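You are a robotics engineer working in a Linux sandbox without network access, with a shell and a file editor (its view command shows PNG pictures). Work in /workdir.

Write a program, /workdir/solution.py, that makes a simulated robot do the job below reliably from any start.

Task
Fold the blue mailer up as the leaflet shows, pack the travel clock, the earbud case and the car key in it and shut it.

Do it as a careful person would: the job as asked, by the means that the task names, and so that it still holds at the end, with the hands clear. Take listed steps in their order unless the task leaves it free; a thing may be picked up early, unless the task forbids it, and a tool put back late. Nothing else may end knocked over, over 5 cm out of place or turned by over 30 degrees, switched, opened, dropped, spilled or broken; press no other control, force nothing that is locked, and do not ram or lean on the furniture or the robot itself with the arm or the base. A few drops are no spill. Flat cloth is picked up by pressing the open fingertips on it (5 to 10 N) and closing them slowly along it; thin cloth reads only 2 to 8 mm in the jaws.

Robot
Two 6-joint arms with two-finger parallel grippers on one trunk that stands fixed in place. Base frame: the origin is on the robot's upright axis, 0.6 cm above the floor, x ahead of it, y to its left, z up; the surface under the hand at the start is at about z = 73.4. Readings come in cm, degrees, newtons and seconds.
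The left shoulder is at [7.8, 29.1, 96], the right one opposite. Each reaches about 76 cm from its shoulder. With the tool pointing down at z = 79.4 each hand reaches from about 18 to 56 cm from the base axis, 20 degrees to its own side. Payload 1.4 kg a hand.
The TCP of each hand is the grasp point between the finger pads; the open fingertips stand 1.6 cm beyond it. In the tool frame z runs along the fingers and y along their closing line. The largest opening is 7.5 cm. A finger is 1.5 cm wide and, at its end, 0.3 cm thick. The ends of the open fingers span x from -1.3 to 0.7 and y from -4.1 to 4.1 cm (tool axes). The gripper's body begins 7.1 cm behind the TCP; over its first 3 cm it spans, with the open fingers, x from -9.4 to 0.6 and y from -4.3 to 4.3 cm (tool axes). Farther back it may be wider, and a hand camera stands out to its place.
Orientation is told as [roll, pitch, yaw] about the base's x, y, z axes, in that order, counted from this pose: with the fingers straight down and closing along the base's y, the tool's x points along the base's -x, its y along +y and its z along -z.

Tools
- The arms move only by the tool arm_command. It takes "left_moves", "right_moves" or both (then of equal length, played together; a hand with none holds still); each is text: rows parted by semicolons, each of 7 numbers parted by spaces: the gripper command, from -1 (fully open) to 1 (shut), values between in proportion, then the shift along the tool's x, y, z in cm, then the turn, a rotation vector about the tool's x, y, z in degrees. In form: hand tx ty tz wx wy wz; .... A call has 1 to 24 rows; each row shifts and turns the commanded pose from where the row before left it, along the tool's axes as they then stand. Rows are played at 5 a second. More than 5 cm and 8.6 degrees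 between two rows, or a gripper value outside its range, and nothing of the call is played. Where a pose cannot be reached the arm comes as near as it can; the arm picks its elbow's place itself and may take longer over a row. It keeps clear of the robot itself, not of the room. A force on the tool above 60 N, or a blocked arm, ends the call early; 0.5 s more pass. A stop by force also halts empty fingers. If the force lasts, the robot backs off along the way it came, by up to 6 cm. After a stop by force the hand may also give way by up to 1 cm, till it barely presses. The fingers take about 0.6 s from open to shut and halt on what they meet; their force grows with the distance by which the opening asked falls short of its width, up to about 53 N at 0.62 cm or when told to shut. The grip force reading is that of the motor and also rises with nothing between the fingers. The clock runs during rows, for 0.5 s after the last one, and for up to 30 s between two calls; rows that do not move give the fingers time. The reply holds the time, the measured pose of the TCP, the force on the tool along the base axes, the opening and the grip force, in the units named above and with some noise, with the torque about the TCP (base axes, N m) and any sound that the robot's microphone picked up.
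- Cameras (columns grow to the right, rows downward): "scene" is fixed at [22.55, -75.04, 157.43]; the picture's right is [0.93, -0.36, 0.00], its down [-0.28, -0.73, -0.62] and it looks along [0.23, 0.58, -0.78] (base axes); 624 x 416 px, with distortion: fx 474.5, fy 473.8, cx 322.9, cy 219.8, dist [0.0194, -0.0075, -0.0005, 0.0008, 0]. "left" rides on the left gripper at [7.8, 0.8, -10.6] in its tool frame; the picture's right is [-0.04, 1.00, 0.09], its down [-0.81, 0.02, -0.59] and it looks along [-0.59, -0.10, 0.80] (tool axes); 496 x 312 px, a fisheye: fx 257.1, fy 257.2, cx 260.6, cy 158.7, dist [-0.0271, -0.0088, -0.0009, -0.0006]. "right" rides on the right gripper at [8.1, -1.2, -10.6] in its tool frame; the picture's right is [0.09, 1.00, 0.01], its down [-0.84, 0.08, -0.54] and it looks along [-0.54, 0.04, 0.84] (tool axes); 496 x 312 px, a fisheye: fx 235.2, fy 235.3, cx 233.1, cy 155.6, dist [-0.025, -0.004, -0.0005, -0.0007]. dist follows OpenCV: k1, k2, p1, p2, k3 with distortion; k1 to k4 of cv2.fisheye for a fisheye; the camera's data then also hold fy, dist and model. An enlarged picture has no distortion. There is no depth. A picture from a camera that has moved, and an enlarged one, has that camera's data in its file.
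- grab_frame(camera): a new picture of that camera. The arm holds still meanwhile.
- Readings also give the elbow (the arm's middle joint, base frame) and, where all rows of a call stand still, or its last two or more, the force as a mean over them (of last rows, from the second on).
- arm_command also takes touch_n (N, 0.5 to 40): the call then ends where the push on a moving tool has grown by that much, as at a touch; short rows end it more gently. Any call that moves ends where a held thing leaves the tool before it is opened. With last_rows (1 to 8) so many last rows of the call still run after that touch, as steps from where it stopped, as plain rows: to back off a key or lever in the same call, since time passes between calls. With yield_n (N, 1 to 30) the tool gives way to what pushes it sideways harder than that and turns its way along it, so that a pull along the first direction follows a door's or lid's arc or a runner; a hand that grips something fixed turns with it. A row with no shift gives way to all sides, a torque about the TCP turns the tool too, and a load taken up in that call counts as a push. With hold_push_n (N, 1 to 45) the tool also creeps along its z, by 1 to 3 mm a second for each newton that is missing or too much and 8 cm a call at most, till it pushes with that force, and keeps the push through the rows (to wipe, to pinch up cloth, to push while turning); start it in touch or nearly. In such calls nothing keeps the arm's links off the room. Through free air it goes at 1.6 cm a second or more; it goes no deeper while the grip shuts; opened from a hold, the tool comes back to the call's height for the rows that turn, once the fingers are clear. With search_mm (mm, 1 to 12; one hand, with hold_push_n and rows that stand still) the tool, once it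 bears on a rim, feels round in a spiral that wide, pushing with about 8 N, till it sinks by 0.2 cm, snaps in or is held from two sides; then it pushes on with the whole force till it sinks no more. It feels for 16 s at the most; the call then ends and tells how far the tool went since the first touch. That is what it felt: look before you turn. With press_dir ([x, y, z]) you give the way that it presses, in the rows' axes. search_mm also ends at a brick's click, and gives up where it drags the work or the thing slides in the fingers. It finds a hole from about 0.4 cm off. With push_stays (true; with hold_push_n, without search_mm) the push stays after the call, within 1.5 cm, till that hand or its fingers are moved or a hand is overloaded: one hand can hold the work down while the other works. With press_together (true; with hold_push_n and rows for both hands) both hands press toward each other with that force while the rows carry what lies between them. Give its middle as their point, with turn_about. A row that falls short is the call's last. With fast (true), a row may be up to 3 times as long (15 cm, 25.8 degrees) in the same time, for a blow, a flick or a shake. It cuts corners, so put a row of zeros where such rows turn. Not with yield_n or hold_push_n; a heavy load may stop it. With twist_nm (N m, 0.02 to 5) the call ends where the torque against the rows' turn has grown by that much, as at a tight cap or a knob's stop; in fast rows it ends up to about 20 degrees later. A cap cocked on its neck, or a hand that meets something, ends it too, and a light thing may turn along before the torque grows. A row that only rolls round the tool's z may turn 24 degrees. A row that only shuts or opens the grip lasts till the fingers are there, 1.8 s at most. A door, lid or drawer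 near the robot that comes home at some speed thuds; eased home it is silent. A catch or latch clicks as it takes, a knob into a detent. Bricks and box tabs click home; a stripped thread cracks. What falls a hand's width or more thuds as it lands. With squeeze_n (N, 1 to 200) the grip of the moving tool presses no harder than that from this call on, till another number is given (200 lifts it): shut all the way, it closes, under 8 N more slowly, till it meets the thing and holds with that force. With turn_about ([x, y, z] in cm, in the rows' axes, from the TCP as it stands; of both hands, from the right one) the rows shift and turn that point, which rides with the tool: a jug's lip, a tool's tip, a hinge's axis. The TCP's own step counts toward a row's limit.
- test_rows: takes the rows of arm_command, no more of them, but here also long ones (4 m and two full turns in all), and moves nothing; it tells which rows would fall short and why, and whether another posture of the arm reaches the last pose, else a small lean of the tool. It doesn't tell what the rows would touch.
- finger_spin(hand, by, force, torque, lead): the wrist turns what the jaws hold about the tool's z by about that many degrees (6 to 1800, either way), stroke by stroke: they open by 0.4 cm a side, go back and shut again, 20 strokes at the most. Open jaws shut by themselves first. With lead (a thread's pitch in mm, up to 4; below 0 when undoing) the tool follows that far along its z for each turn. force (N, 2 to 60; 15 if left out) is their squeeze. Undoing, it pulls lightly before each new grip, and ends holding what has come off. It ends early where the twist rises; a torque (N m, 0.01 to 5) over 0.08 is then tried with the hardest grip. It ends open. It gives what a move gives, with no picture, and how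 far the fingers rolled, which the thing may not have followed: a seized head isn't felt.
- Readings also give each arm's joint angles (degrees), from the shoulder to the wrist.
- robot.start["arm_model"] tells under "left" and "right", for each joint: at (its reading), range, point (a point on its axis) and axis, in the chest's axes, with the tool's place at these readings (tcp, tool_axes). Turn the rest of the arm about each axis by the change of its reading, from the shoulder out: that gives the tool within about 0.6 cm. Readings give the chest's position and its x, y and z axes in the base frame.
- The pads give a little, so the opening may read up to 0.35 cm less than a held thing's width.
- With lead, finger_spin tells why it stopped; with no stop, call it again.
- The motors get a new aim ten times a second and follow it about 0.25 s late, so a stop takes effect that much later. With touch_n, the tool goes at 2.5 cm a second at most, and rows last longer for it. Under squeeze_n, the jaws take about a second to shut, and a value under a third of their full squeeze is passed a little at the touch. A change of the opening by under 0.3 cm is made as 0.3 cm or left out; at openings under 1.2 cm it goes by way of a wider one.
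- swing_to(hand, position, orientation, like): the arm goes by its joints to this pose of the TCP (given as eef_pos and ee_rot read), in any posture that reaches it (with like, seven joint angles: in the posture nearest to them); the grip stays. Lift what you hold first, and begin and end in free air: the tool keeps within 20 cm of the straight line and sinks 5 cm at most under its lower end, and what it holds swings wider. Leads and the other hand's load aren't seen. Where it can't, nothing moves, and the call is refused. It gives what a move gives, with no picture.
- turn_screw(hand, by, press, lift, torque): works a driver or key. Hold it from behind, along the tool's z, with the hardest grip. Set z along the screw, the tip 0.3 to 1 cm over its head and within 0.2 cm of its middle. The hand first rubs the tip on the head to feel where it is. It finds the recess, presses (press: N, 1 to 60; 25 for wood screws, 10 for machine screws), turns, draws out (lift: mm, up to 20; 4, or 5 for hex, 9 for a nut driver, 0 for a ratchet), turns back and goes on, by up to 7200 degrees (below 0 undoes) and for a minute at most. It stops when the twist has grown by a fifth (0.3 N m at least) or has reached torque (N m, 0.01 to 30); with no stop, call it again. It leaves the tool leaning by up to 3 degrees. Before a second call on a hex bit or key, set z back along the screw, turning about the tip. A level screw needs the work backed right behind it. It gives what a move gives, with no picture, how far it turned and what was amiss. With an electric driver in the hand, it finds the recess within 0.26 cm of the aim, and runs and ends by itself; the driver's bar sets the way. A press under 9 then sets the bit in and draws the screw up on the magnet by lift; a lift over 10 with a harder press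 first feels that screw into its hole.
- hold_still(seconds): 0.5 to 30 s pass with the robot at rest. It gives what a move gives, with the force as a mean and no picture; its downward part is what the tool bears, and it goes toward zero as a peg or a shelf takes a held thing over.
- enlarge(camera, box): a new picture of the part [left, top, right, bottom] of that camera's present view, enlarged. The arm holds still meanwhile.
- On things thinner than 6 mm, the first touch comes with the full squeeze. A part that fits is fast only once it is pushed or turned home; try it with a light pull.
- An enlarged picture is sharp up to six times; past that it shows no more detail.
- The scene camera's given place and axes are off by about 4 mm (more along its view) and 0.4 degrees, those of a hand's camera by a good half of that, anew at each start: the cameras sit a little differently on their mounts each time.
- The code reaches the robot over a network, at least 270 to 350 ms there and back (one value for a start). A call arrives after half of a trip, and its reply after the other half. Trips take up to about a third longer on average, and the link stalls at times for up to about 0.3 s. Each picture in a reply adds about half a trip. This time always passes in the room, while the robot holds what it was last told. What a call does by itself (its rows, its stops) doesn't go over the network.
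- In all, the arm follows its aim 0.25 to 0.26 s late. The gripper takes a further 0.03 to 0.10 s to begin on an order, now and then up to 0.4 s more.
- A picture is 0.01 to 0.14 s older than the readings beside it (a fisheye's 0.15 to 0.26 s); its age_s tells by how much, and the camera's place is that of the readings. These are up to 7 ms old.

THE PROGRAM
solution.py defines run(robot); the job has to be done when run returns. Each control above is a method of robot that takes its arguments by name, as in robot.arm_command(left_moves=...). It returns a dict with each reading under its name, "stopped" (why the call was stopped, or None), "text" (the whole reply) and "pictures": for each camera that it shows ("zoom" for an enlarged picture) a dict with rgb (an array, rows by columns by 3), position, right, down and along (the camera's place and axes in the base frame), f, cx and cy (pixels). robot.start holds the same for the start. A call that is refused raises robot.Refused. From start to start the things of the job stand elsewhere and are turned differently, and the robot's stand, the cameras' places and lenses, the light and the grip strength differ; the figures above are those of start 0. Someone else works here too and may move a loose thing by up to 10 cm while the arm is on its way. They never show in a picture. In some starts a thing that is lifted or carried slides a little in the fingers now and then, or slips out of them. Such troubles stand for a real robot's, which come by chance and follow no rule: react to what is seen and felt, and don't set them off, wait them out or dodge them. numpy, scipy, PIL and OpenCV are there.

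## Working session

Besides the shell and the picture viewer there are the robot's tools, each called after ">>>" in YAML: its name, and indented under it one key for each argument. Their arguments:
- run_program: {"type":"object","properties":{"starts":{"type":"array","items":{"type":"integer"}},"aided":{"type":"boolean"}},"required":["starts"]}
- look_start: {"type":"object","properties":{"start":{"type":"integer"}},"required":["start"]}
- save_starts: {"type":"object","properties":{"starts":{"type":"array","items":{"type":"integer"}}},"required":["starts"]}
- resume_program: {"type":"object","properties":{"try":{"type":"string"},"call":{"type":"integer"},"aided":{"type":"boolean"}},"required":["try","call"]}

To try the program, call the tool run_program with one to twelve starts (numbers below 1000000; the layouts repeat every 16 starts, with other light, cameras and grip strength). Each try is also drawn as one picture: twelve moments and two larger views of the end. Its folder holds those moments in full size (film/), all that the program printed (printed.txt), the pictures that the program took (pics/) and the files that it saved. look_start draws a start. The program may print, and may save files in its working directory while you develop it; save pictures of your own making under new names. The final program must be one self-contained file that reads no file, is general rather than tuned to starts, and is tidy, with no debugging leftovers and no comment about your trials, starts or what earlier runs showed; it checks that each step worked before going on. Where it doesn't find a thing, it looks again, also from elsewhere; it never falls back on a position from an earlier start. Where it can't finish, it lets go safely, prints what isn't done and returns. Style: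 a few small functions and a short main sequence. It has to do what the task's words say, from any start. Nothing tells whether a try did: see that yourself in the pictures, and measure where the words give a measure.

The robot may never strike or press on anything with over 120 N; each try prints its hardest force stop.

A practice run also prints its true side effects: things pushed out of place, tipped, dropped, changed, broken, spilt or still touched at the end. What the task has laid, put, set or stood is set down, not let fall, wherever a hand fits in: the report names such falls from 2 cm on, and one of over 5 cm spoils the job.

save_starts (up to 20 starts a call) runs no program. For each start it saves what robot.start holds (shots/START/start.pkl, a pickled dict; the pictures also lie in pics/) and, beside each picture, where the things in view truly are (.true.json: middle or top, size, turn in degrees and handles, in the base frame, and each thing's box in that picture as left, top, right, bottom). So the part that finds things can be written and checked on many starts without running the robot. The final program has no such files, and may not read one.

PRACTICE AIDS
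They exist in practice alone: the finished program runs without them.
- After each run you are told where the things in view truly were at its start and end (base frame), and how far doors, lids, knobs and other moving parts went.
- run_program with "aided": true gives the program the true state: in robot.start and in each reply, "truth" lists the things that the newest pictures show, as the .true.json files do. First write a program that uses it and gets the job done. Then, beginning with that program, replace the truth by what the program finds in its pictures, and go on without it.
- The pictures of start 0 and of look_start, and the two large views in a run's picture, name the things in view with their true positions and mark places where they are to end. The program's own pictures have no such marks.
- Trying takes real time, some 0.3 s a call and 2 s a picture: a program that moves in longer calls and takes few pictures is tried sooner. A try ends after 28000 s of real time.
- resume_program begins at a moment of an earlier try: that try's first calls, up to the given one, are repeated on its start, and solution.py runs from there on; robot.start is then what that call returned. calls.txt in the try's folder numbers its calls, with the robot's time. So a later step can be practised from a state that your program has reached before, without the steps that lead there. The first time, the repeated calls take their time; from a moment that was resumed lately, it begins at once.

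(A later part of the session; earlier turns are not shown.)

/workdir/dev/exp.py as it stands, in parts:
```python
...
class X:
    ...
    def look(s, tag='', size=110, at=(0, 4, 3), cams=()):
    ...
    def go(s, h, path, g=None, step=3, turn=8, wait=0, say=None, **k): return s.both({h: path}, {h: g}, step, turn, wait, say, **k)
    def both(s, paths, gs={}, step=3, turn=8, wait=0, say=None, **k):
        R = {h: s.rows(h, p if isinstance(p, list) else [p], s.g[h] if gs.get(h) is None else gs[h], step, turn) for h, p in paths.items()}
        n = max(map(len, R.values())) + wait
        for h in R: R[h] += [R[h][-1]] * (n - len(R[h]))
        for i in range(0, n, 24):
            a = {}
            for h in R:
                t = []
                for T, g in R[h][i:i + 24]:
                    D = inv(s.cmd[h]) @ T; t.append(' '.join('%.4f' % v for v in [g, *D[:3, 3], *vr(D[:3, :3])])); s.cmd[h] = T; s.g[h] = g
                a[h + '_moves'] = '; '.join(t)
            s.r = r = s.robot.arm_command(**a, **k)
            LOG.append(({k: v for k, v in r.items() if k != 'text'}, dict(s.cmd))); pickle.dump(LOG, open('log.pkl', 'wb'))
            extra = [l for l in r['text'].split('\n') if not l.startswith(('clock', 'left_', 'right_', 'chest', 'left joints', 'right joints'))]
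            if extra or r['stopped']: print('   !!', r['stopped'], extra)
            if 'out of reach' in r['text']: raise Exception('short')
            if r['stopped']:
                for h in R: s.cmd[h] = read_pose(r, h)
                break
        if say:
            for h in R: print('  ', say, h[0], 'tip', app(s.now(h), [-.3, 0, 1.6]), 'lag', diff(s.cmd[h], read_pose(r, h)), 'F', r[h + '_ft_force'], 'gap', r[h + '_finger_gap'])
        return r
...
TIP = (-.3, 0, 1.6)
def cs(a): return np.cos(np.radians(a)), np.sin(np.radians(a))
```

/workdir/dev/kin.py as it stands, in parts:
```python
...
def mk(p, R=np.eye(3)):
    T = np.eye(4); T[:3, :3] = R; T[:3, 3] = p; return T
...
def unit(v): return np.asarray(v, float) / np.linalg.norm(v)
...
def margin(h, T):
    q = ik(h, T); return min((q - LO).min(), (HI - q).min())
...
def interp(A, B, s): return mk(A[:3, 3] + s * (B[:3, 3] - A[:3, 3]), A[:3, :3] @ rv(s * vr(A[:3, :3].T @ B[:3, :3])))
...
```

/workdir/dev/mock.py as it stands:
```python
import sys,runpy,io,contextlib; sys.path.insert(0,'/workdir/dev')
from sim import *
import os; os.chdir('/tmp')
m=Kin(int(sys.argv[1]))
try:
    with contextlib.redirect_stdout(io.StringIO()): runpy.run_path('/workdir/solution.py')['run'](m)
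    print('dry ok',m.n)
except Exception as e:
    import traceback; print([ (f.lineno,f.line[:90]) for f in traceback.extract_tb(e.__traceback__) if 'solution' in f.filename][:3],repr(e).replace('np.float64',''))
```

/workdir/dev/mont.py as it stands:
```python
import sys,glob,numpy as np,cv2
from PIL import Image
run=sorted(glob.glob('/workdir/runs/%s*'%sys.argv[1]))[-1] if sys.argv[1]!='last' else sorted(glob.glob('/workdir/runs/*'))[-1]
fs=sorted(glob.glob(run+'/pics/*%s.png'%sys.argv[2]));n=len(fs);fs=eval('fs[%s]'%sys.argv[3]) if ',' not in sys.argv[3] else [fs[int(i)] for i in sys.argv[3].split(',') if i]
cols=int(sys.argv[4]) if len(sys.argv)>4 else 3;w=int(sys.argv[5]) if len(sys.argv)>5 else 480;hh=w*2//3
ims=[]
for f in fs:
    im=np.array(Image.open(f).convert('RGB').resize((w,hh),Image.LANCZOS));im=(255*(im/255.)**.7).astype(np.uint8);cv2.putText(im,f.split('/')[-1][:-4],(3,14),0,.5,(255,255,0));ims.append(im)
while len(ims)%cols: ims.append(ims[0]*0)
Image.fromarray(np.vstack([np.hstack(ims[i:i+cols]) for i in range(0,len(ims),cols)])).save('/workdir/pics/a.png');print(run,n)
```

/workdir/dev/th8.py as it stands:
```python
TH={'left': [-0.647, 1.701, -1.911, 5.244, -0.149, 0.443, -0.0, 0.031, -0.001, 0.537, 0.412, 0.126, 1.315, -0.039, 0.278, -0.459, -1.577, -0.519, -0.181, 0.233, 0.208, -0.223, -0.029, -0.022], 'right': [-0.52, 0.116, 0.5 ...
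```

>>> run_program:
  starts: [8]
  aided: true

```text
start 8: the program ran to its end; ended at 98 s after 40 calls; force stops 0; side effects: none; picture: runs/013_start8/film.png
truly, at the start (base frame, cm): blue mailer middle [40.1, 9.6, 73.5], turned -112.0 degrees; travel clock middle [52.6, 41.3, 74.2], turned -87.0 degrees; blue mailer inside top [40.5, 9.4, 73.7], turned -112.0 degrees; earbud case middle [25.8, 42.6, 74.5], turned -94.0 degrees; car key middle [44.0, -30.2, 74.2], turned -148.0 degrees; blue mailer left front ear middle [36.5, 24.2, 73.5], turned to -0.0 degrees (shut 90.0, open 0.0); blue mailer left wall top middle [46.4, 24.8, 73.5], turned to 0.0 degrees (shut 90.0, open 0.0); blue mailer left inner wall middle [47.7, 28.0, 73.5], turned to 0.0 degrees (shut 90.0, open 0.0); blue mailer left outer wall middle [45.1, 21.6, 73.5], turned to -0.0 degrees (shut 90.0, open 0.0); blue mailer front wall middle [31.8, 13.0, 73.5], turned to 0.0 degrees (shut 90.0, open 0.0); blue mailer left back ear middle [53.0, 17.4, 73.5], turned to 0.0 degrees (shut 90.0, open 0.0); blue mailer right inner wall middle [32.6, -8.9, 73.5], turned to 0.0 degrees (shut 90.0, open 0.0); blue mailer right front ear middle [27.3, 1.7, 73.5], turned to -0.0 degrees (shut 90.0, open 0.0); blue mailer back wall middle [48.5, 6.1, 73.5], turned to -0.0 degrees (shut 90.0, open 0.0); blue mailer right wall top middle [33.9, -5.7, 73.5], turned to 0.0 degrees (shut 90.0, open 0.0); blue mailer right outer wall middle [35.2, -2.5, 73.5], turned to -0.0 degrees (shut 90.0, open 0.0)
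truly, at the end (base frame, cm): blue mailer middle [42.7, 12.8, 73.5], turned -121.0 degrees; travel clock middle [52.6, 41.3, 74.2], turned -87.0 degrees; blue mailer inside top [43.1, 12.6, 73.7], turned -121.0 degrees; earbud case middle [25.8, 42.6, 74.5], turned -94.0 degrees; car key middle [44.0, -30.2, 74.2], turned -148.0 degrees; blue mailer right front ear middle [28.9, 7.0, 73.9], turned to 7.6 degrees (shut 90.0, open 0.0); blue mailer right outer wall middle [36.1, 1.6, 73.5], turned to 0.0 degrees (shut 90.0, open 0.0); blue mailer front wall middle [35.0, 17.4, 73.5], turned to 0.0 degrees (shut 90.0, open 0.0); blue mailer right wall top middle [34.3, -1.4, 73.5], turned to -0.0 degrees (shut 90.0, open 0.0); blue mailer right inner wall middle [32.5, -4.3, 73.5], turned to -0.0 degrees (shut 90.0, open 0.0); blue mailer right back ear middle [44.2, -2.2, 73.5], turned to 0.0 degrees (shut 90.0, open 0.0); blue mailer back wall middle [50.5, 8.1, 73.5], turned to -0.0 degrees (shut 90.0, open 0.0); blue mailer left front ear middle [41.3, 27.7, 73.5], turned to 0.1 degrees (shut 90.0, open 0.0); blue mailer left outer wall middle [49.4, 23.9, 73.5], turned to -0.0 degrees (shut 90.0, open 0.0); blue mailer right lid wing middle [52.5, -6.0, 73.5], turned to 0.0 degrees (shut 90.0, open 0.0); blue mailer left wall top middle [51.2, 26.9, 73.5], turned to 0.0 degrees (shut 90.0, open 0.0)
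truly, parts that move: blue mailer left front ear turns from 90 (shut) to 0 (open) degrees: -0 at the start, -0 to 0.1 on the way, 0.1 at the end; blue mailer left wall top turns from 90 (shut) to 0 (open) degrees: 0 at the start, 0 to 0 on the way, 0 at the end; blue mailer left inner wall turns from 90 (shut) to 0 (open) degrees: 0 at the start, 0 to 0 on the way, 0 at the end; blue mailer left outer wall turns from 90 (shut) to 0 (open) degrees: -0 at the start, -0 to -0 on the way, -0 at the end; blue mailer front wall turns from 90 (shut) to 0 (open) degrees: 0 at the start, 0 to 0 on the way, 0 at the end; blue mailer left back ear turns from 90 (shut) to 0 (open) degrees: 0 at the start, 0 to 0 on the way, 0 at the end; blue mailer right inner wall turns from 90 (shut) to 0 (open) degrees: 0 at the start, 0 to 0 on the way, -0 at the end; blue mailer right front ear turns from 90 (shut) to 0 (open) degrees: -0 at the start, -0 to 32.7 on the way, 7.6 at the end
LOOK start [40.14  9.58] 73.5 -112.4 tilt 0 
   down l tip [12.27 -8.89 -0.19] lag [ 0.01  0.21  0.54  0.04  0.42 -0.11] F [-0.1, -1.1, 13.5] gap 7.49
LOOK down [40.14  9.58] 73.5 -112.4 tilt 0 
   close l tip [12.06 -8.84 -0.13] lag [-0.17 -0.33  0.59 -0.68  0.22  0.15] F [0.3, -3.9, 15.9] gap 6.3
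LOOK close [40.14  9.5 ] 73.5 -112.2 tilt 0 rfe=1
   a20 l tip [11.85 -8.92  1.09] lag [-0.22 -0.25  0.84 -0.87  0.94 -0.32] F [0.1, 2.7, 20.7] gap 6.11
LOOK 20 [40.1   9.52] 73.5 -112.1 tilt 0 rfe=28
   a40 l tip [11.34 -8.77  2.01] lag [-0.11 -0.3   0.87 -1.32  1.15  0.47] F [2.3, 3.6, 11.4] gap 5.92
LOOK 40 [40.   9.5] 73.5 -111.7 tilt 0 rfe=17
   a58 l tip [10.57 -8.72  2.61] lag [-0.06 -0.25  0.84 -1.57  1.67  0.51] F [0.6, 0.6, 5.0] gap 5.92
LOOK 58 [39.78  9.34] 73.5 -111.2 tilt 0 rfe=17
LOOK rel [39.6   9.16] 73.5 -111.0 tilt 0 rfe=17
LOOK dn [39.6   9.16] 73.5 -111.0 tilt 0 rfe=17
   pinch l tip [11.83 -9.2   1.02] lag [-1.18 -2.09  1.55 -5.88  4.34 -0.02] F [-4.3, -7.2, 23.1] gap 3.3
LOOK pinch [39.96  9.64] 73.5 -111.7 tilt 0 rfe=33
LOOK rel [40.54 10.5 ] 73.5 -113.1 tilt 0 
   over l tip [10.24 -8.81  0.09] lag [-0.38 -0.84  0.65 -2.45  1.65  0.72] F [1.1, -1.7, 8.8] gap 0.29
LOOK over15 [40.9 10.9] 73.5 -114.0 tilt 0 
LOOK rel [41.26 11.3 ] 73.5 -115.0 tilt 0 
   over l tip [ 9.78 -8.78  0.21] lag [-0.21 -0.45  0.71 -1.8   1.19  0.67] F [-0.8, -1.4, 2.8] gap 0.35
LOOK over30 [41.76 11.74] 73.5 -116.9 tilt 0 
LOOK rel [42.04 12.1 ] 73.5 -118.1 tilt 0 
   over l tip [ 9.67 -8.88  0.24] lag [-0.31 -0.35  0.68 -1.21  1.6   0.71] F [-1.6, -1.7, 3.1] gap 0.22
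LOOK over50 [42.4  12.42] 73.5 -119.3 tilt 0 
LOOK rel [42.7  12.72] 73.5 -120.6 tilt 0 rfe=1
LOOK 30s [42.7  12.72] 73.5 -120.6 tilt 0 rfe=1
```

```bash
cd /workdir && python3 dev/mont.py last zoom 0:9 3 480
```

```text
/workdir/runs/013_start8 16
```

View /workdir/pics/a.png

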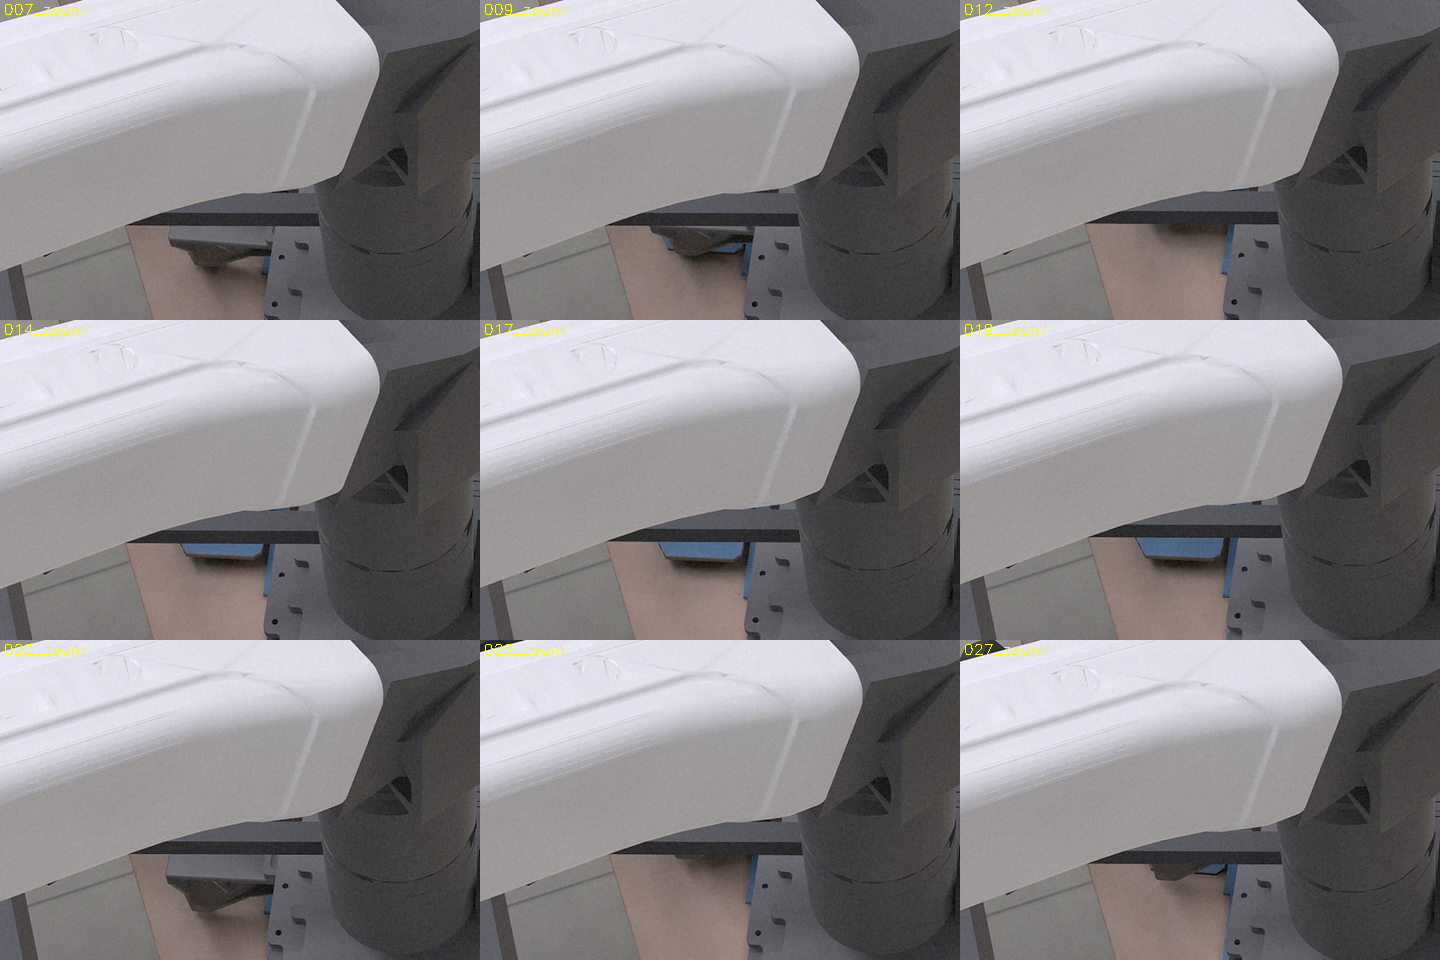

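```bash
cd /workdir && cat > dev/e2.py <<'E'
def run(robot):
    x = X(robot); x.look('start'); t = x.tool
    def lev(z, a, gap=7.5, u=9.): return (t([u, -8.8, z], [cs(a)[1], 0, -cs(a)[0]], [0, -1, 0], (-.3, gap / 2, 1.6)), min(1, 1 - gap / 3.75))
    L = lambda tag: x.look(tag, 50, (10, -8, 2), ['right'])
    push = lambda u, z: t([u, -8.8, z], [-.7, 0, -1], [0, -1, 0], TIP)
    x.go('right', push(28, 12), g=1)
    x.go('left', [lev(14, -2.3), lev(1, -2.3)], wait=2)
    x.go('left', [lev(-.6, -2.3)], wait=2)
    x.go('left', [lev(-.6, -2.3, g) for g in (7, 6.5, 5.7)], wait=4)
    x.go('left', [lev(-.8, 25, 5.7)], turn=3, say='a'); L(25)
    x.go('left', [lev(-.8, 25, 6.5), lev(-.8, 25, 6.5), lev(1, 25, 6.5), lev(6, 25)]); L('rel')
    hold = lambda z: t([2, -8.8, z], [.8, 0, -1], [0, -1, 0], TIP)
    x.go('left', [hold(6), hold(1), hold(-1)], g=1, wait=2)
    x.go('right', [push(17, 2), push(17, .4), push(14.9, .4)], step=1, wait=2)
    def arc(a):
        c, s = cs(a); r = np.interp(a, [15, 60], [5.3, 4]); o = np.interp(a, [15, 60], [1, .4]); return push(9.48 + r * c + o * s, r * s - o * c)
    a0 = 15
    for a in (50, 70, 90, 110, 130, 150):
        x.go('right', [arc(b) for b in np.arange(a0, a + 1, 5)], wait=1); L(a)
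        a0 = max(15, a - 50); x.go('right', [arc(b) for b in np.arange(a, a0 - 1, -5)], wait=1); L('rel')
    robot.hold_still(seconds=30); L('30s')
    for _ in range(3): robot.hold_still(seconds=30)
    L('120s')
E
cat dev/kin.py dev/th8.py dev/exp.py dev/e2.py > solution.py && python3 dev/mock.py 8
```

```text
dry ok 58call 4 close 0.4 l_cam chest
call 13 close 0.6 r_cam chest
call 13 close 0.0 r_boom chest
```

>>> run_program:
  starts: [8]
  aided: true

```text
start 8: the program crashed; ended at 24 s after 14 calls; force stops 0; side effects: lp box front is still touched; picture: runs/014_start8/film.png
truly, at the start (base frame, cm): blue mailer middle [40.1, 9.6, 73.5], turned -112.0 degrees; travel clock middle [52.6, 41.3, 74.2], turned -87.0 degrees; blue mailer inside top [40.5, 9.4, 73.7], turned -112.0 degrees; earbud case middle [25.8, 42.6, 74.5], turned -94.0 degrees; car key middle [44.0, -30.2, 74.2], turned -148.0 degrees; blue mailer left front ear middle [36.5, 24.2, 73.5], turned to -0.0 degrees (shut 90.0, open 0.0); blue mailer left wall top middle [46.4, 24.8, 73.5], turned to 0.0 degrees (shut 90.0, open 0.0); blue mailer left inner wall middle [47.7, 28.0, 73.5], turned to 0.0 degrees (shut 90.0, open 0.0); blue mailer left outer wall middle [45.1, 21.6, 73.5], turned to -0.0 degrees (shut 90.0, open 0.0); blue mailer front wall middle [31.8, 13.0, 73.5], turned to 0.0 degrees (shut 90.0, open 0.0); blue mailer left back ear middle [53.0, 17.4, 73.5], turned to 0.0 degrees (shut 90.0, open 0.0); blue mailer right inner wall middle [32.6, -8.9, 73.5], turned to 0.0 degrees (shut 90.0, open 0.0); blue mailer right front ear middle [27.3, 1.7, 73.5], turned to -0.0 degrees (shut 90.0, open 0.0); blue mailer back wall middle [48.5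, 6.1, 73.5], turned to -0.0 degrees (shut 90.0, open 0.0); blue mailer right wall top middle [33.9, -5.7, 73.5], turned to 0.0 degrees (shut 90.0, open 0.0); blue mailer right outer wall middle [35.2, -2.5, 73.5], turned to -0.0 degrees (shut 90.0, open 0.0)
truly, at the end (base frame, cm): blue mailer middle [40.0, 9.5, 73.5], turned -112.0 degrees; travel clock middle [52.6, 41.3, 74.2], turned -87.0 degrees; blue mailer inside top [40.4, 9.3, 73.7], turned -112.0 degrees; earbud case middle [25.8, 42.6, 74.5], turned -94.0 degrees; car key middle [44.0, -30.2, 74.2], turned -148.0 degrees; blue mailer front wall middle [31.6, 12.8, 73.5], turned to 0.0 degrees (shut 90.0, open 0.0); blue mailer right front ear middle [27.2, 1.6, 74.1], turned to 12.0 degrees (shut 90.0, open 0.0); blue mailer right inner wall middle [32.6, -9.0, 73.5], turned to -0.0 degrees (shut 90.0, open 0.0); blue mailer right wall top middle [33.8, -5.8, 73.5], turned to -0.0 degrees (shut 90.0, open 0.0); blue mailer right outer wall middle [35.2, -2.6, 73.5], turned to 0.0 degrees (shut 90.0, open 0.0); blue mailer left front ear middle [36.3, 24.0, 73.5], turned to 0.0 degrees (shut 90.0, open 0.0); blue mailer left outer wall middle [44.9, 21.5, 73.5], turned to 0.0 degrees (shut 90.0, open 0.0); blue mailer back wall middle [48.4, 6.1, 73.5], turned to -0.0 degrees (shut 90.0, open 0.0); blue mailer left wall top middle [46.2, 24.7, 73.5], turned to -0.0 degrees (shut 90.0, open 0.0); blue mailer right back ear middle [43.8, -5.1, 73.5], turned to 0.0 degrees (shut 90.0, open 0.0); blue mailer left back ear middle [52.8, 17.4, 73.5], turned to 0.0 degrees (shut 90.0, open 0.0)
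truly, parts that move: blue mailer left front ear turns from 90 (shut) to 0 (open) degrees: -0 at the start, -0 to -0 on the way, 0 at the end; blue mailer left wall top turns from 90 (shut) to 0 (open) degrees: 0 at the start, 0 to 0 on the way, -0 at the end; blue mailer left inner wall turns from 90 (shut) to 0 (open) degrees: 0 at the start, 0 to 0 on the way, 0 at the end; blue mailer left outer wall turns from 90 (shut) to 0 (open) degrees: -0 at the start, -0 to -0 on the way, 0 at the end; blue mailer front wall turns from 90 (shut) to 0 (open) degrees: 0 at the start, 0 to 0 on the way, 0 at the end; blue mailer left back ear turns from 90 (shut) to 0 (open) degrees: 0 at the start, 0 to 0 on the way, 0 at the end; blue mailer right inner wall turns from 90 (shut) to 0 (open) degrees: 0 at the start, 0 to 0 on the way, -0 at the end; blue mailer right front ear turns from 90 (shut) to 0 (open) degrees: -0 at the start, -0 to 33.3 on the way, 12 at the end
LOOK start [40.14  9.58] 73.5 -112.4 tilt 0 
   a l tip [12.07 -8.96  1.35] lag [-0.3  -0.35  0.91 -1.23  1.32 -0.36] F [2.6, 2.8, 15.7] gap 5.82
LOOK 25 [40.04  9.46] 73.5 -111.9 tilt 0 rfe=33
LOOK rel [40.04  9.5 ] 73.5 -111.9 tilt 0 rfe=12
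   !! None ["right hand out of reach, approached as far as the arm can: row 13 (row 13: the arm would meet the robot's body; short by 0.8 cm and 0.0 degrees)"]
Traceback (most recent call last):
  File "solution.py", line 139, in run
    x.go('right', [push(17, 2), push(17, .4), push(14.9, .4)], step=1, wait=2)
    ~~~~^^^^^^^^^^^^^^^^^^^^^^^^^^^^^^^^^^^^^^^^^^^^^^^^^^^^^^^^^^^^^^^^^^^^^^
  File "solution.py", line 99, in go
    def go(s, h, path, g=None, step=3, turn=8, wait=0, say=None, **k): return s.both({h: path}, {h: g}, step, turn, wait, say, **k)
                                                                              ~~~~~~^^^^^^^^^^^^^^^^^^^^^^^^^^^^^^^^^^^^^^^^^^^^^^^
  File "solution.py", line 115, in both
    if 'out of reach' in r['text']: raise Exception('short')
                                    ^^^^^^^^^^^^^^^^^^^^^^^^
Exception: short
```

```bash
cd /workdir && sed -i 's/-8\.8/8.6/g; s/(10, -8, 2)/(10, 8, 2)/' dev/e2.py && cat dev/kin.py dev/th8.py dev/exp.py dev/e2.py > solution.py && python3 dev/mock.py 8
```

```text
[(132, "x.go('left', [lev(14, -2.3), lev(1, -2.3)], wait=2)"), (99, 'def go(s, h, path, g=None, step=3, turn=8, wait=0, say=None, **k): return s.both({h: path}'), (101, 'R = {h: s.rows(h, p if isinstance(p, list) else [p], s.g[h] if gs.get(h) is None else gs[h')] Exception('unreachable left ((-28.550792093092408), [(44.0), (81.0), (-7.0), (102.0), (92.0), (21.0)])')
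```

```bash
cd /workdir && sed -i 's/8\.6/-8.8/g; s/(10, 8, 2)/(10, -8, 2)/; s/\[-.7, 0, -1\], \[0, -1, 0\]/[-.7, -.15, -1], [-.5, -1, 0]/' dev/e2.py && cat dev/kin.py dev/th8.py dev/exp.py dev/e2.py > solution.py && python3 dev/mock.py 8
```

```text
dry ok 58call 4 close 0.4 l_cam chest
call 13 close 0.9 r_cam chest
```

>>> run_program:
  starts: [8]
  aided: true

```text
start 8: the program ran to its end; ended at 202 s after 58 calls; force stops 3, the hardest at 72 N; side effects: none; picture: runs/015_start8/film.png
truly, at the start (base frame, cm): blue mailer middle [40.1, 9.6, 73.5], turned -112.0 degrees; travel clock middle [52.6, 41.3, 74.2], turned -87.0 degrees; blue mailer inside top [40.5, 9.4, 73.7], turned -112.0 degrees; earbud case middle [25.8, 42.6, 74.5], turned -94.0 degrees; car key middle [44.0, -30.2, 74.2], turned -148.0 degrees; blue mailer left front ear middle [36.5, 24.2, 73.5], turned to -0.0 degrees (shut 90.0, open 0.0); blue mailer left wall top middle [46.4, 24.8, 73.5], turned to 0.0 degrees (shut 90.0, open 0.0); blue mailer left inner wall middle [47.7, 28.0, 73.5], turned to 0.0 degrees (shut 90.0, open 0.0); blue mailer left outer wall middle [45.1, 21.6, 73.5], turned to -0.0 degrees (shut 90.0, open 0.0); blue mailer front wall middle [31.8, 13.0, 73.5], turned to 0.0 degrees (shut 90.0, open 0.0); blue mailer left back ear middle [53.0, 17.4, 73.5], turned to 0.0 degrees (shut 90.0, open 0.0); blue mailer right inner wall middle [32.6, -8.9, 73.5], turned to 0.0 degrees (shut 90.0, open 0.0); blue mailer right front ear middle [27.3, 1.7, 73.5], turned to -0.0 degrees (shut 90.0, open 0.0); blue mailer back wall middle [48.5, 6.1, 73.5], turned to -0.0 degrees (shut 90.0, open 0.0); blue mailer right wall top middle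 [33.9, -5.7, 73.5], turned to 0.0 degrees (shut 90.0, open 0.0); blue mailer right outer wall middle [35.2, -2.5, 73.5], turned to -0.0 degrees (shut 90.0, open 0.0)
truly, at the end (base frame, cm): blue mailer middle [40.7, 9.8, 73.5], turned -130.0 degrees; travel clock middle [52.6, 41.3, 74.2], turned -87.0 degrees; blue mailer inside top [41.0, 9.5, 73.7], turned -130.0 degrees; earbud case middle [25.8, 42.6, 74.5], turned -94.0 degrees; car key middle [44.0, -30.2, 74.2], turned -148.0 degrees; blue mailer front wall middle [33.8, 15.6, 73.5], turned to -0.0 degrees (shut 90.0, open 0.0); blue mailer right front ear middle [26.1, 6.3, 74.0], turned to 11.7 degrees (shut 90.0, open 0.0); blue mailer right wall top middle [30.0, -2.8, 73.5], turned to 0.0 degrees (shut 90.0, open 0.0); blue mailer right outer wall middle [32.3, -0.1, 73.5], turned to 0.0 degrees (shut 90.0, open 0.0); blue mailer right inner wall middle [27.8, -5.4, 73.5], turned to 0.0 degrees (shut 90.0, open 0.0); blue mailer left front ear middle [41.7, 24.8, 73.5], turned to 0.1 degrees (shut 90.0, open 0.0); blue mailer right back ear middle [39.6, -5.2, 73.5], turned to 0.1 degrees (shut 90.0, open 0.0); blue mailer back wall middle [47.6, 3.9, 73.5], turned to 0.0 degrees (shut 90.0, open 0.0); blue mailer left outer wall middle [49.1, 19.7, 73.5], turned to 0.0 degrees (shut 90.0, open 0.0); blue mailer left wall top middle [51.3, 22.4, 73.5], turned to -0.0 degrees (shut 90.0, open 0.0); blue mailer left back ear middle [55.3, 13.3, 73.5], turned to 0.0 degrees (shut 90.0, open 0.0)
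truly, parts that move: blue mailer left front ear turns from 90 (shut) to 0 (open) degrees: -0 at the start, -0 to 0.2 on the way, 0.1 at the end; blue mailer left wall top turns from 90 (shut) to 0 (open) degrees: 0 at the start, 0 to 0 on the way, -0 at the end; blue mailer left inner wall turns from 90 (shut) to 0 (open) degrees: 0 at the start, 0 to 0 on the way, 0 at the end; blue mailer left outer wall turns from 90 (shut) to 0 (open) degrees: -0 at the start, -0 to -0 on the way, 0 at the end; blue mailer front wall turns from 90 (shut) to 0 (open) degrees: 0 at the start, 0 to 0 on the way, -0 at the end; blue mailer left back ear turns from 90 (shut) to 0 (open) degrees: 0 at the start, 0 to 0 on the way, 0 at the end; blue mailer right inner wall turns from 90 (shut) to 0 (open) degrees: 0 at the start, 0 to 0 on the way, 0 at the end; blue mailer right front ear turns from 90 (shut) to 0 (open) degrees: -0 at the start, -0 to 37.6 on the way, 11.7 at the end
LOOK start [40.14  9.58] 73.5 -112.4 tilt 0 
   a l tip [12.05 -8.97  1.34] lag [-0.31 -0.33  0.9  -1.17  0.96 -0.35] F [1.0, 3.3, 15.3] gap 5.82
LOOK 25 [40.02  9.5 ] 73.5 -112.1 tilt 0 rfe=33
LOOK rel [40.   9.5] 73.5 -112.0 tilt 0 rfe=12
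LOOK 50 [39.98  9.4 ] 73.5 -111.9 tilt 0 rfe=18
LOOK rel [39.98  9.4 ] 73.5 -111.9 tilt 0 rfe=8
LOOK 70 [39.92  9.42] 73.5 -113.0 tilt 0 rfe=18
LOOK rel [39.9   9.44] 73.5 -113.3 tilt 0 rfe=12
LOOK 90 [39.82  9.44] 73.5 -114.3 tilt 0 rfe=14
LOOK rel [39.82  9.46] 73.5 -114.7 tilt 0 rfe=19
LOOK 110 [39.8  9.5] 73.5 -116.1 tilt 0 rfe=4
LOOK rel [39.78  9.52] 73.5 -116.7 tilt 0 rfe=17
   !! stopped in row 16 (right hand): the force on the tool passed its limit at 62 N (the readings are from after the stop); the commanded pose is now the measured one ['stops so far: 1, the hardest at 62 N', 'stopped in row 16 (right hand): the force on the tool passed its limit at 62 N (the readings are from after the stop); the commanded pose is now the measured one']
LOOK 130 [39.5  9.5] 73.5 -116.1 tilt 0 rfe=2
   !! None ['stops so far: 1, the hardest at 62 N']
LOOK rel [40.18 10.5 ] 73.5 -121.3 tilt 0 rfe=38
   !! stopped in row 16 (right hand): the force on the tool passed its limit at 72 N (the readings are from after the stop); the commanded pose is now the measured one ['stops so far: 2, the hardest at 72 N', 'stopped in row 16 (right hand): the force on the tool passed its limit at 72 N (the readings are from after the stop); the commanded pose is now the measured one']
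LOOK 150 [40.7  9.8] 73.5 -130.3 tilt 0 rfe=12
   !! stopped in row 4 (right hand): the force on the tool passed its limit at 72 N (the readings are from after the stop); the commanded pose is now the measured one ['stops so far: 3, the hardest at 72 N', 'stopped in row 4 (right hand): the force on the tool passed its limit at 72 N (the readings are from after the stop); the commanded pose is now the measured one']
LOOK rel [40.68  9.8 ] 73.5 -130.2 tilt 0 rfe=12
LOOK 30s [40.68  9.8 ] 73.5 -130.2 tilt 0 rfe=12
LOOK 120s [40.68  9.8 ] 73.5 -130.2 tilt 0 rfe=12
```

```bash
cd /workdir && python3 dev/mont.py last zoom 0:3 3 480; cp pics/a.png pics/b.png; python3 dev/mont.py last right 0:6 3 480; python3 -c "
from PIL import Image; import numpy as np
Image.fromarray(np.vstack([np.array(Image.open('pics/b.png')),np.array(Image.open('pics/a.png'))])).save('pics/a.png')"
```

```text
/workdir/runs/015_start8 16
/workdir/runs/015_start8 17
```

View /workdir/pics/a.png

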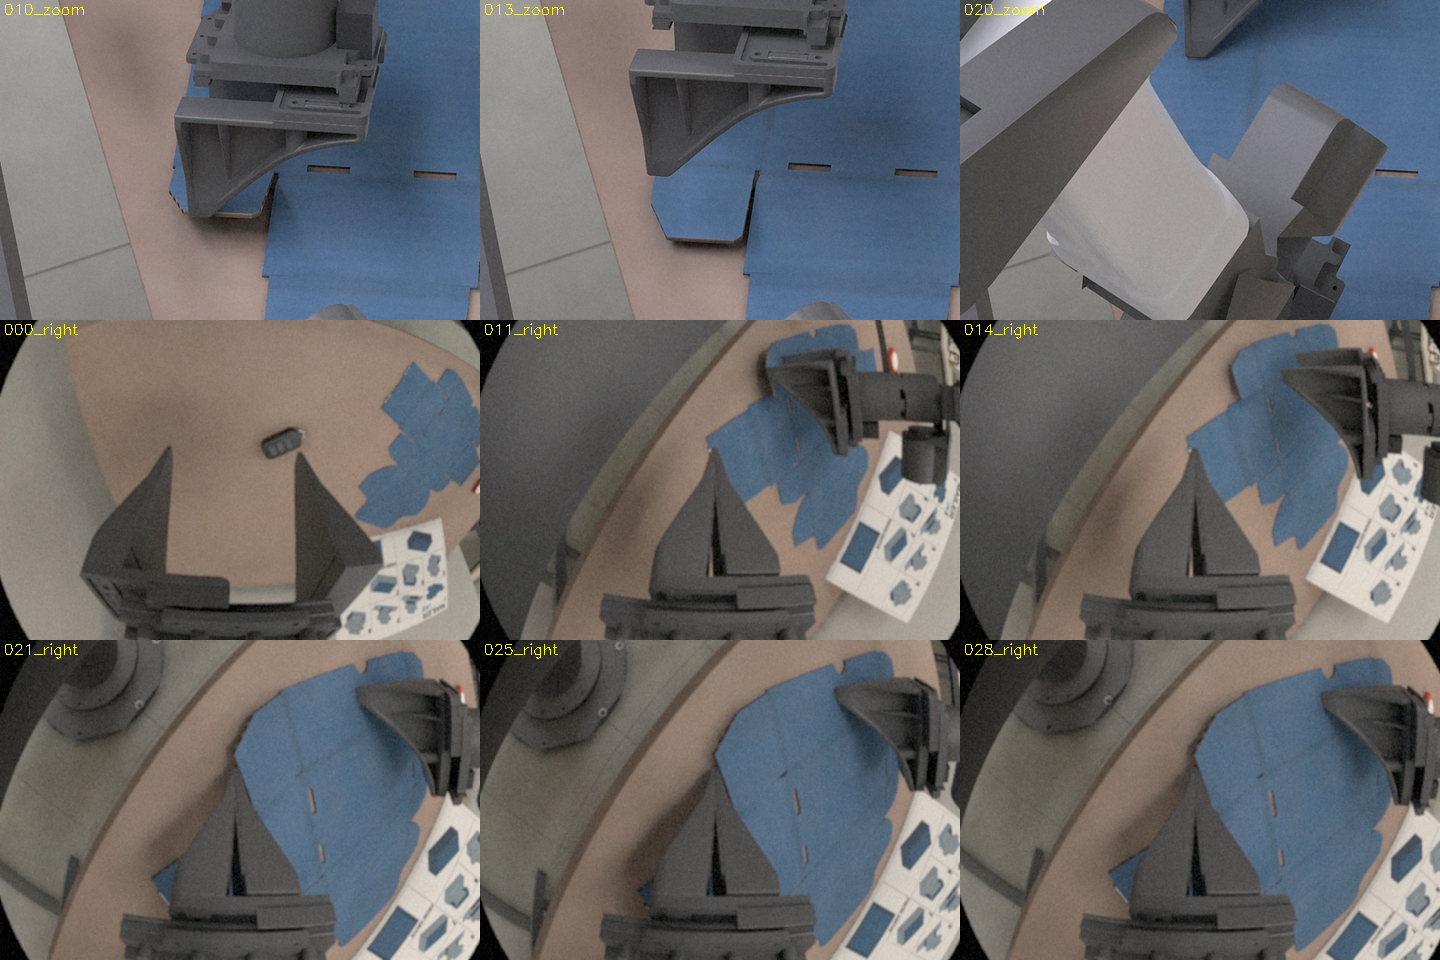

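```bash
cd /workdir && python3 - <<'E'
s=open('dev/exp.py').read()
s=s.replace("'left joints', 'right joints'))]","'left joints', 'right joints', 'stops so', 'stopped in'))]").replace("'gap', r[h + '_finger_gap'])","'gap', r[h + '_finger_gap'], r[h + '_grip_force'])")
s=s.replace("if 'out of reach' in r['text']: raise","if 'out of reach' in r['text'] or 'passed its limit' in (r['stopped'] or ''): raise")
open('dev/exp.py','w').write(s)
E
cat > dev/e2.py <<'E'
def run(robot):
    x = X(robot); x.look('start'); t = x.tool
    def lev(z, a, gap=7.5, u=9.3): return (t([u, -8.8, z], [cs(a)[1], 0, -cs(a)[0]], [0, -1, 0], (-.3, max(gap, 5.8) / 2, 1.6)), min(1, 1 - gap / 3.75))
    L = lambda tag: x.look(tag, 50, (10, -8, 2), ['right'])
    def fork(a, r):
        c, s = cs(a); return t([9.48 + r * c, -9.3, r * s], [-c, -.25, -s], [0, -1, 0], TIP)
    x.go('right', fork(40, 20), g=.3)
    x.go('left', [lev(14, -2.3), lev(1, -2.3)], wait=2)
    x.go('left', [lev(-.6, -2.3)], wait=2)
    x.go('left', [lev(-.6, -2.3, g) for g in (7, 6.5, 6.1)], wait=2, say='c')
    x.go('left', [lev(-.6, -2.3, 5)], wait=6, squeeze_n=10, say='c')
    for a in (20, 40, 58): x.go('left', [lev(-.9, a, 5)], turn=3, say='a'); L(a)
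    x.go('left', [lev(-.8, 58, 6.5), lev(-.8, 58, 6.5), lev(1, 58, 6.5), lev(6, 50)]); L('rel')
    hold = lambda z: t([-7, -8.8, z], [1.2, 0, -1], [0, -1, 0], TIP)
    x.go('left', [hold(6), hold(1), hold(-1)], g=1, wait=2)
    for a in (70, 90, 110, 125, 140):
        a0 = max(x.ang['rfe'], 30)
        x.go('right', [fork(a0, 7), fork(a0, 3)], g=.3, wait=1)
        x.go('right', [fork(a0, 3)], g=1 - .6 / 3.75, wait=3)
        x.go('right', [fork(b, 3) for b in np.linspace(a0, a, 12)], wait=1, say='f'); L(a)
        x.go('right', [fork(a, 3), fork(a - 8, 3), fork(a - 16, 3), fork(a - 20, 8)], g=0, wait=1); L('rel')
        if a == 110:
            robot.hold_still(seconds=30); L('30s')
            for _ in range(3): robot.hold_still(seconds=30)
            L('120s')
E
cat dev/kin.py dev/th8.py dev/exp.py dev/e2.py > solution.py && python3 dev/mock.py 8
```

```text
[(145, "x.go('right', [fork(b, 3) for b in np.linspace(a0, a, 12)], wait=1, say='f'); L(a)"), (99, 'def go(s, h, path, g=None, step=3, turn=8, wait=0, say=None, **k): return s.both({h: path}'), (101, 'R = {h: s.rows(h, p if isinstance(p, list) else [p], s.g[h] if gs.get(h) is None else gs[h')] Exception('unreachable right ((-12.002324694807996), [(49.0), (81.0), (25.0), (100.0), (85.0), (71.0)])')call 4 close 0.3 l_cam chest
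call 20 close 0.0 r_cam chest
```

```bash
cd /workdir && python3 - <<'E'
s=open('dev/e2.py').read()
s=s.replace("c, s = cs(a); return t([9.48 + r * c, -9.3, r * s], [-c, -.25, -s], [0, -1, 0], TIP)","c, s = cs(a); C, S = cs(np.clip(a - 5, 30, 55)); return t([9.48 + r * c, -9., r * s], [-C, -.35, -S], [0, -1, 0], (-.3, -3.75, 1.6))")
s=s.replace("fork(40, 20), g=.3","fork(40, 20), g=-1")
i=s.index("        a0 = max");j=s.index("        if a == 110")
s=s[:i]+"""        a0 = x.ang['rfe'] - 10
        if a == 70: x.go('right', [fork(a0, 7), fork(a0, 4)], wait=1)
        x.go('right', [fork(b, 4) for b in np.linspace(a0, a, 12)], wait=1, say='f'); L(a)
        x.go('right', [fork(b, 4) for b in np.linspace(a, a * .35, 12)], wait=1); L('rel')
"""+s[j:]
open('dev/e2.py','w').write(s)
E
cat dev/kin.py dev/th8.py dev/exp.py dev/e2.py > solution.py && python3 dev/mock.py 8
cd dev; python3 - <<'E'
from kin import *
# lean away from shoulder (positive = wrist further out than tip)
for zt in (74,80,88):
  for name,xr in(('cam in',[-1,0,0]),('cam side',[0,1,0])):
    o=[]
    for r in range(12,66,4):
        ok=[]
        for a in range(-90,91,2):
            z=np.array([-np.sin(np.radians(a)),0,-np.cos(np.radians(a))]);y=unit(np.cross(z,xr)) if name!='cam in' else np.array([0,1,0])
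            T=mk([6+r,30,zt],np.c_[np.cross(y,z),y,z])@mk([0,0,-1.6])
            if margin('left',T)>1: ok.append(a)
        o.append('%d:%s'%(r,(ok[0],ok[-1]) if ok else None))
    print(zt,name,' '.join(o))
E
```

```text
dry ok 59
74 cam in 12:(-14, 78) 16:(-22, 68) 20:(-30, 58) 24:(-38, 50) 28:(-52, 42) 32:(-56, 34) 36:(-60, 26) 40:(-64, 18) 44:(-68, 10) 48:(-74, 2) 52:(-78, -8) 56:(-82, -16) 60:(-88, -26) 64:(-90, -34)
74 cam side 12:(-90, 76) 16:(-90, 68) 20:(-22, 60) 24:(-32, 52) 28:(-46, 46) 32:(-50, 38) 36:(-56, 32) 40:(-60, 26) 44:(-64, 18) 48:(-70, 10) 52:(-74, 2) 56:(-80, -8) 60:(-86, -16) 64:(-90, -26)
80 cam in 12:(-26, 74) 16:(-32, 62) 20:(-38, 54) 24:(-44, 44) 28:(-52, 38) 32:(-62, 30) 36:(-68, 22) 40:(-70, 16) 44:(-74, 8) 48:(-78, 0) 52:(-82, -10) 56:(-86, -18) 60:(-90, -28) 64:(-90, -36)
80 cam side 12:(-90, 70) 16:(-90, 62) 20:(-28, 54) 24:(-36, 46) 28:(-44, 40) 32:(-58, 34) 36:(-62, 28) 40:(-66, 22) 44:(-70, 14) 48:(-74, 8) 52:(-78, 0) 56:(-84, -10) 60:(-90, -18) 64:(-90, -26)
88 cam in 12:(-42, 56) 16:(-50, 46) 20:(-58, 38) 24:(-58, 32) 28:(-62, 26) 32:(-68, 20) 36:(-80, 14) 40:(-82, 8) 44:(-84, 2) 48:(-86, -6) 52:(-90, -14) 56:(-90, -24) 60:(-90, -32) 64:(-90, -40)
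88 cam side 12:(-90, 48) 16:(-90, 42) 20:(-50, 38) 24:(-50, 32) 28:(-54, 28) 32:(-62, 22) 36:(-72, 18) 40:(-76, 12) 44:(-78, 8) 48:(-82, 2) 52:(-86, -6) 56:(-90, -14) 60:(-90, -22) 64:(-90, -30)call 3 close 0.1 l_fing-1 r_fing+0
call 3 close 0.0 l_fing-2 r_fing+0
call 3 close 0.4 l_j5 r_fing+2
call 4 close 0.3 l_cam chest
call 20 close 0.8 r_cam chest
```

```bash
cd /workdir && sed -i 's/fork(40, 20)/fork(25, 28)/' dev/e2.py && cat dev/kin.py dev/th8.py dev/exp.py dev/e2.py > solution.py && python3 dev/mock.py 8
```

```text
dry ok 59call 4 close 0.3 l_cam chest
call 20 close 0.9 r_cam chest
```

>>> run_program:
  starts: [8]
  aided: true

```text
start 8: the program crashed; ended at 3 s after 3 calls; force stops 0; side effects: none; picture: runs/016_start8/film.png
truly, at the start (base frame, cm): blue mailer middle [40.1, 9.6, 73.5], turned -112.0 degrees; travel clock middle [52.6, 41.3, 74.2], turned -87.0 degrees; blue mailer inside top [40.5, 9.4, 73.7], turned -112.0 degrees; earbud case middle [25.8, 42.6, 74.5], turned -94.0 degrees; car key middle [44.0, -30.2, 74.2], turned -148.0 degrees; blue mailer left front ear middle [36.5, 24.2, 73.5], turned to -0.0 degrees (shut 90.0, open 0.0); blue mailer left wall top middle [46.4, 24.8, 73.5], turned to 0.0 degrees (shut 90.0, open 0.0); blue mailer left inner wall middle [47.7, 28.0, 73.5], turned to 0.0 degrees (shut 90.0, open 0.0); blue mailer left outer wall middle [45.1, 21.6, 73.5], turned to -0.0 degrees (shut 90.0, open 0.0); blue mailer front wall middle [31.8, 13.0, 73.5], turned to 0.0 degrees (shut 90.0, open 0.0); blue mailer left back ear middle [53.0, 17.4, 73.5], turned to 0.0 degrees (shut 90.0, open 0.0); blue mailer right inner wall middle [32.6, -8.9, 73.5], turned to 0.0 degrees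 (shut 90.0, open 0.0); blue mailer right front ear middle [27.3, 1.7, 73.5], turned to -0.0 degrees (shut 90.0, open 0.0); blue mailer back wall middle [48.5, 6.1, 73.5], turned to -0.0 degrees (shut 90.0, open 0.0); blue mailer right wall top middle [33.9, -5.7, 73.5], turned to 0.0 degrees (shut 90.0, open 0.0); blue mailer right outer wall middle [35.2, -2.5, 73.5], turned to -0.0 degrees (shut 90.0, open 0.0)
truly, at the end (base frame, cm): blue mailer middle [40.1, 9.6, 73.5], turned -112.0 degrees; travel clock middle [52.6, 41.3, 74.2], turned -87.0 degrees; blue mailer inside top [40.5, 9.4, 73.7], turned -112.0 degrees; earbud case middle [25.8, 42.6, 74.5], turned -94.0 degrees; car key middle [44.0, -30.2, 74.2], turned -148.0 degrees; blue mailer right inner wall middle [32.6, -8.9, 73.5], turned to 0.0 degrees (shut 90.0, open 0.0); blue mailer left front ear middle [36.5, 24.2, 73.5], turned to -0.0 degrees (shut 90.0, open 0.0); blue mailer right wall top middle [33.9, -5.7, 73.5], turned to 0.0 degrees (shut 90.0, open 0.0); blue mailer left wall top middle [46.4, 24.8, 73.5], turned to 0.0 degrees (shut 90.0, open 0.0); blue mailer left inner wall middle [47.7, 28.0, 73.5], turned to 0.0 degrees (shut 90.0, open 0.0); blue mailer left outer wall middle [45.1, 21.6, 73.5], turned to -0.0 degrees (shut 90.0, open 0.0); blue mailer right outer wall middle [35.2, -2.5, 73.5], turned to -0.0 degrees (shut 90.0, open 0.0); blue mailer front wall middle [31.8, 13.0, 73.5], turned to 0.0 degrees (shut 90.0, open 0.0); blue mailer right front ear middle [27.3, 1.7, 73.5], turned to -0.0 degrees (shut 90.0, open 0.0); blue mailer right back ear middle [43.8, -5.0, 73.5], turned to 0.0 degrees (shut 90.0, open 0.0); blue mailer left back ear middle [53.0, 17.4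, 73.5], turned to 0.0 degrees (shut 90.0, open 0.0)
truly, parts that move: blue mailer left front ear turns from 90 (shut) to 0 (open) degrees: -0 at the start, -0 to -0 on the way, -0 at the end; blue mailer left wall top turns from 90 (shut) to 0 (open) degrees: 0 at the start, 0 to 0 on the way, 0 at the end; blue mailer left inner wall turns from 90 (shut) to 0 (open) degrees: 0 at the start, 0 to 0 on the way, 0 at the end; blue mailer left outer wall turns from 90 (shut) to 0 (open) degrees: -0 at the start, -0 to -0 on the way, -0 at the end; blue mailer front wall turns from 90 (shut) to 0 (open) degrees: 0 at the start, 0 to 0 on the way, 0 at the end; blue mailer left back ear turns from 90 (shut) to 0 (open) degrees: 0 at the start, 0 to 0 on the way, 0 at the end; blue mailer right inner wall turns from 90 (shut) to 0 (open) degrees: 0 at the start, 0 to 0 on the way, 0 at the end; blue mailer right front ear turns from 90 (shut) to 0 (open) degrees: -0 at the start, -0 to -0 on the way, -0 at the end
LOOK start [40.14  9.58] 73.5 -112.4 tilt 0 
   !! None ["right hand out of reach, approached as far as the arm can: row 7 (row 7: the arm would meet the robot's body; short by 0.5 cm and 1.0 degrees)"]
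Traceback (most recent call last):
  File "solution.py", line 132, in run
    x.go('right', fork(25, 28), g=-1)
    ~~~~^^^^^^^^^^^^^^^^^^^^^^^^^^^^^
  File "solution.py", line 99, in go
    def go(s, h, path, g=None, step=3, turn=8, wait=0, say=None, **k): return s.both({h: path}, {h: g}, step, turn, wait, say, **k)
                                                                              ~~~~~~^^^^^^^^^^^^^^^^^^^^^^^^^^^^^^^^^^^^^^^^^^^^^^^
  File "solution.py", line 115, in both
    if 'out of reach' in r['text'] or 'passed its limit' in (r['stopped'] or ''): raise Exception('short')
                                                                                  ^^^^^^^^^^^^^^^^^^^^^^^^
Exception: short
```

```bash
cd /workdir && sed -i "s/x.go('right', fork(25, 28), g=-1)/x.go('right', mk([0, 8, 0]) @ fork(25, 26), g=-1)/" dev/e2.py && cat dev/kin.py dev/th8.py dev/exp.py dev/e2.py > solution.py && python3 dev/mock.py 8
```

```text
dry ok 59call 4 close 0.3 l_cam chest
call 20 close 0.5 r_cam chest
```

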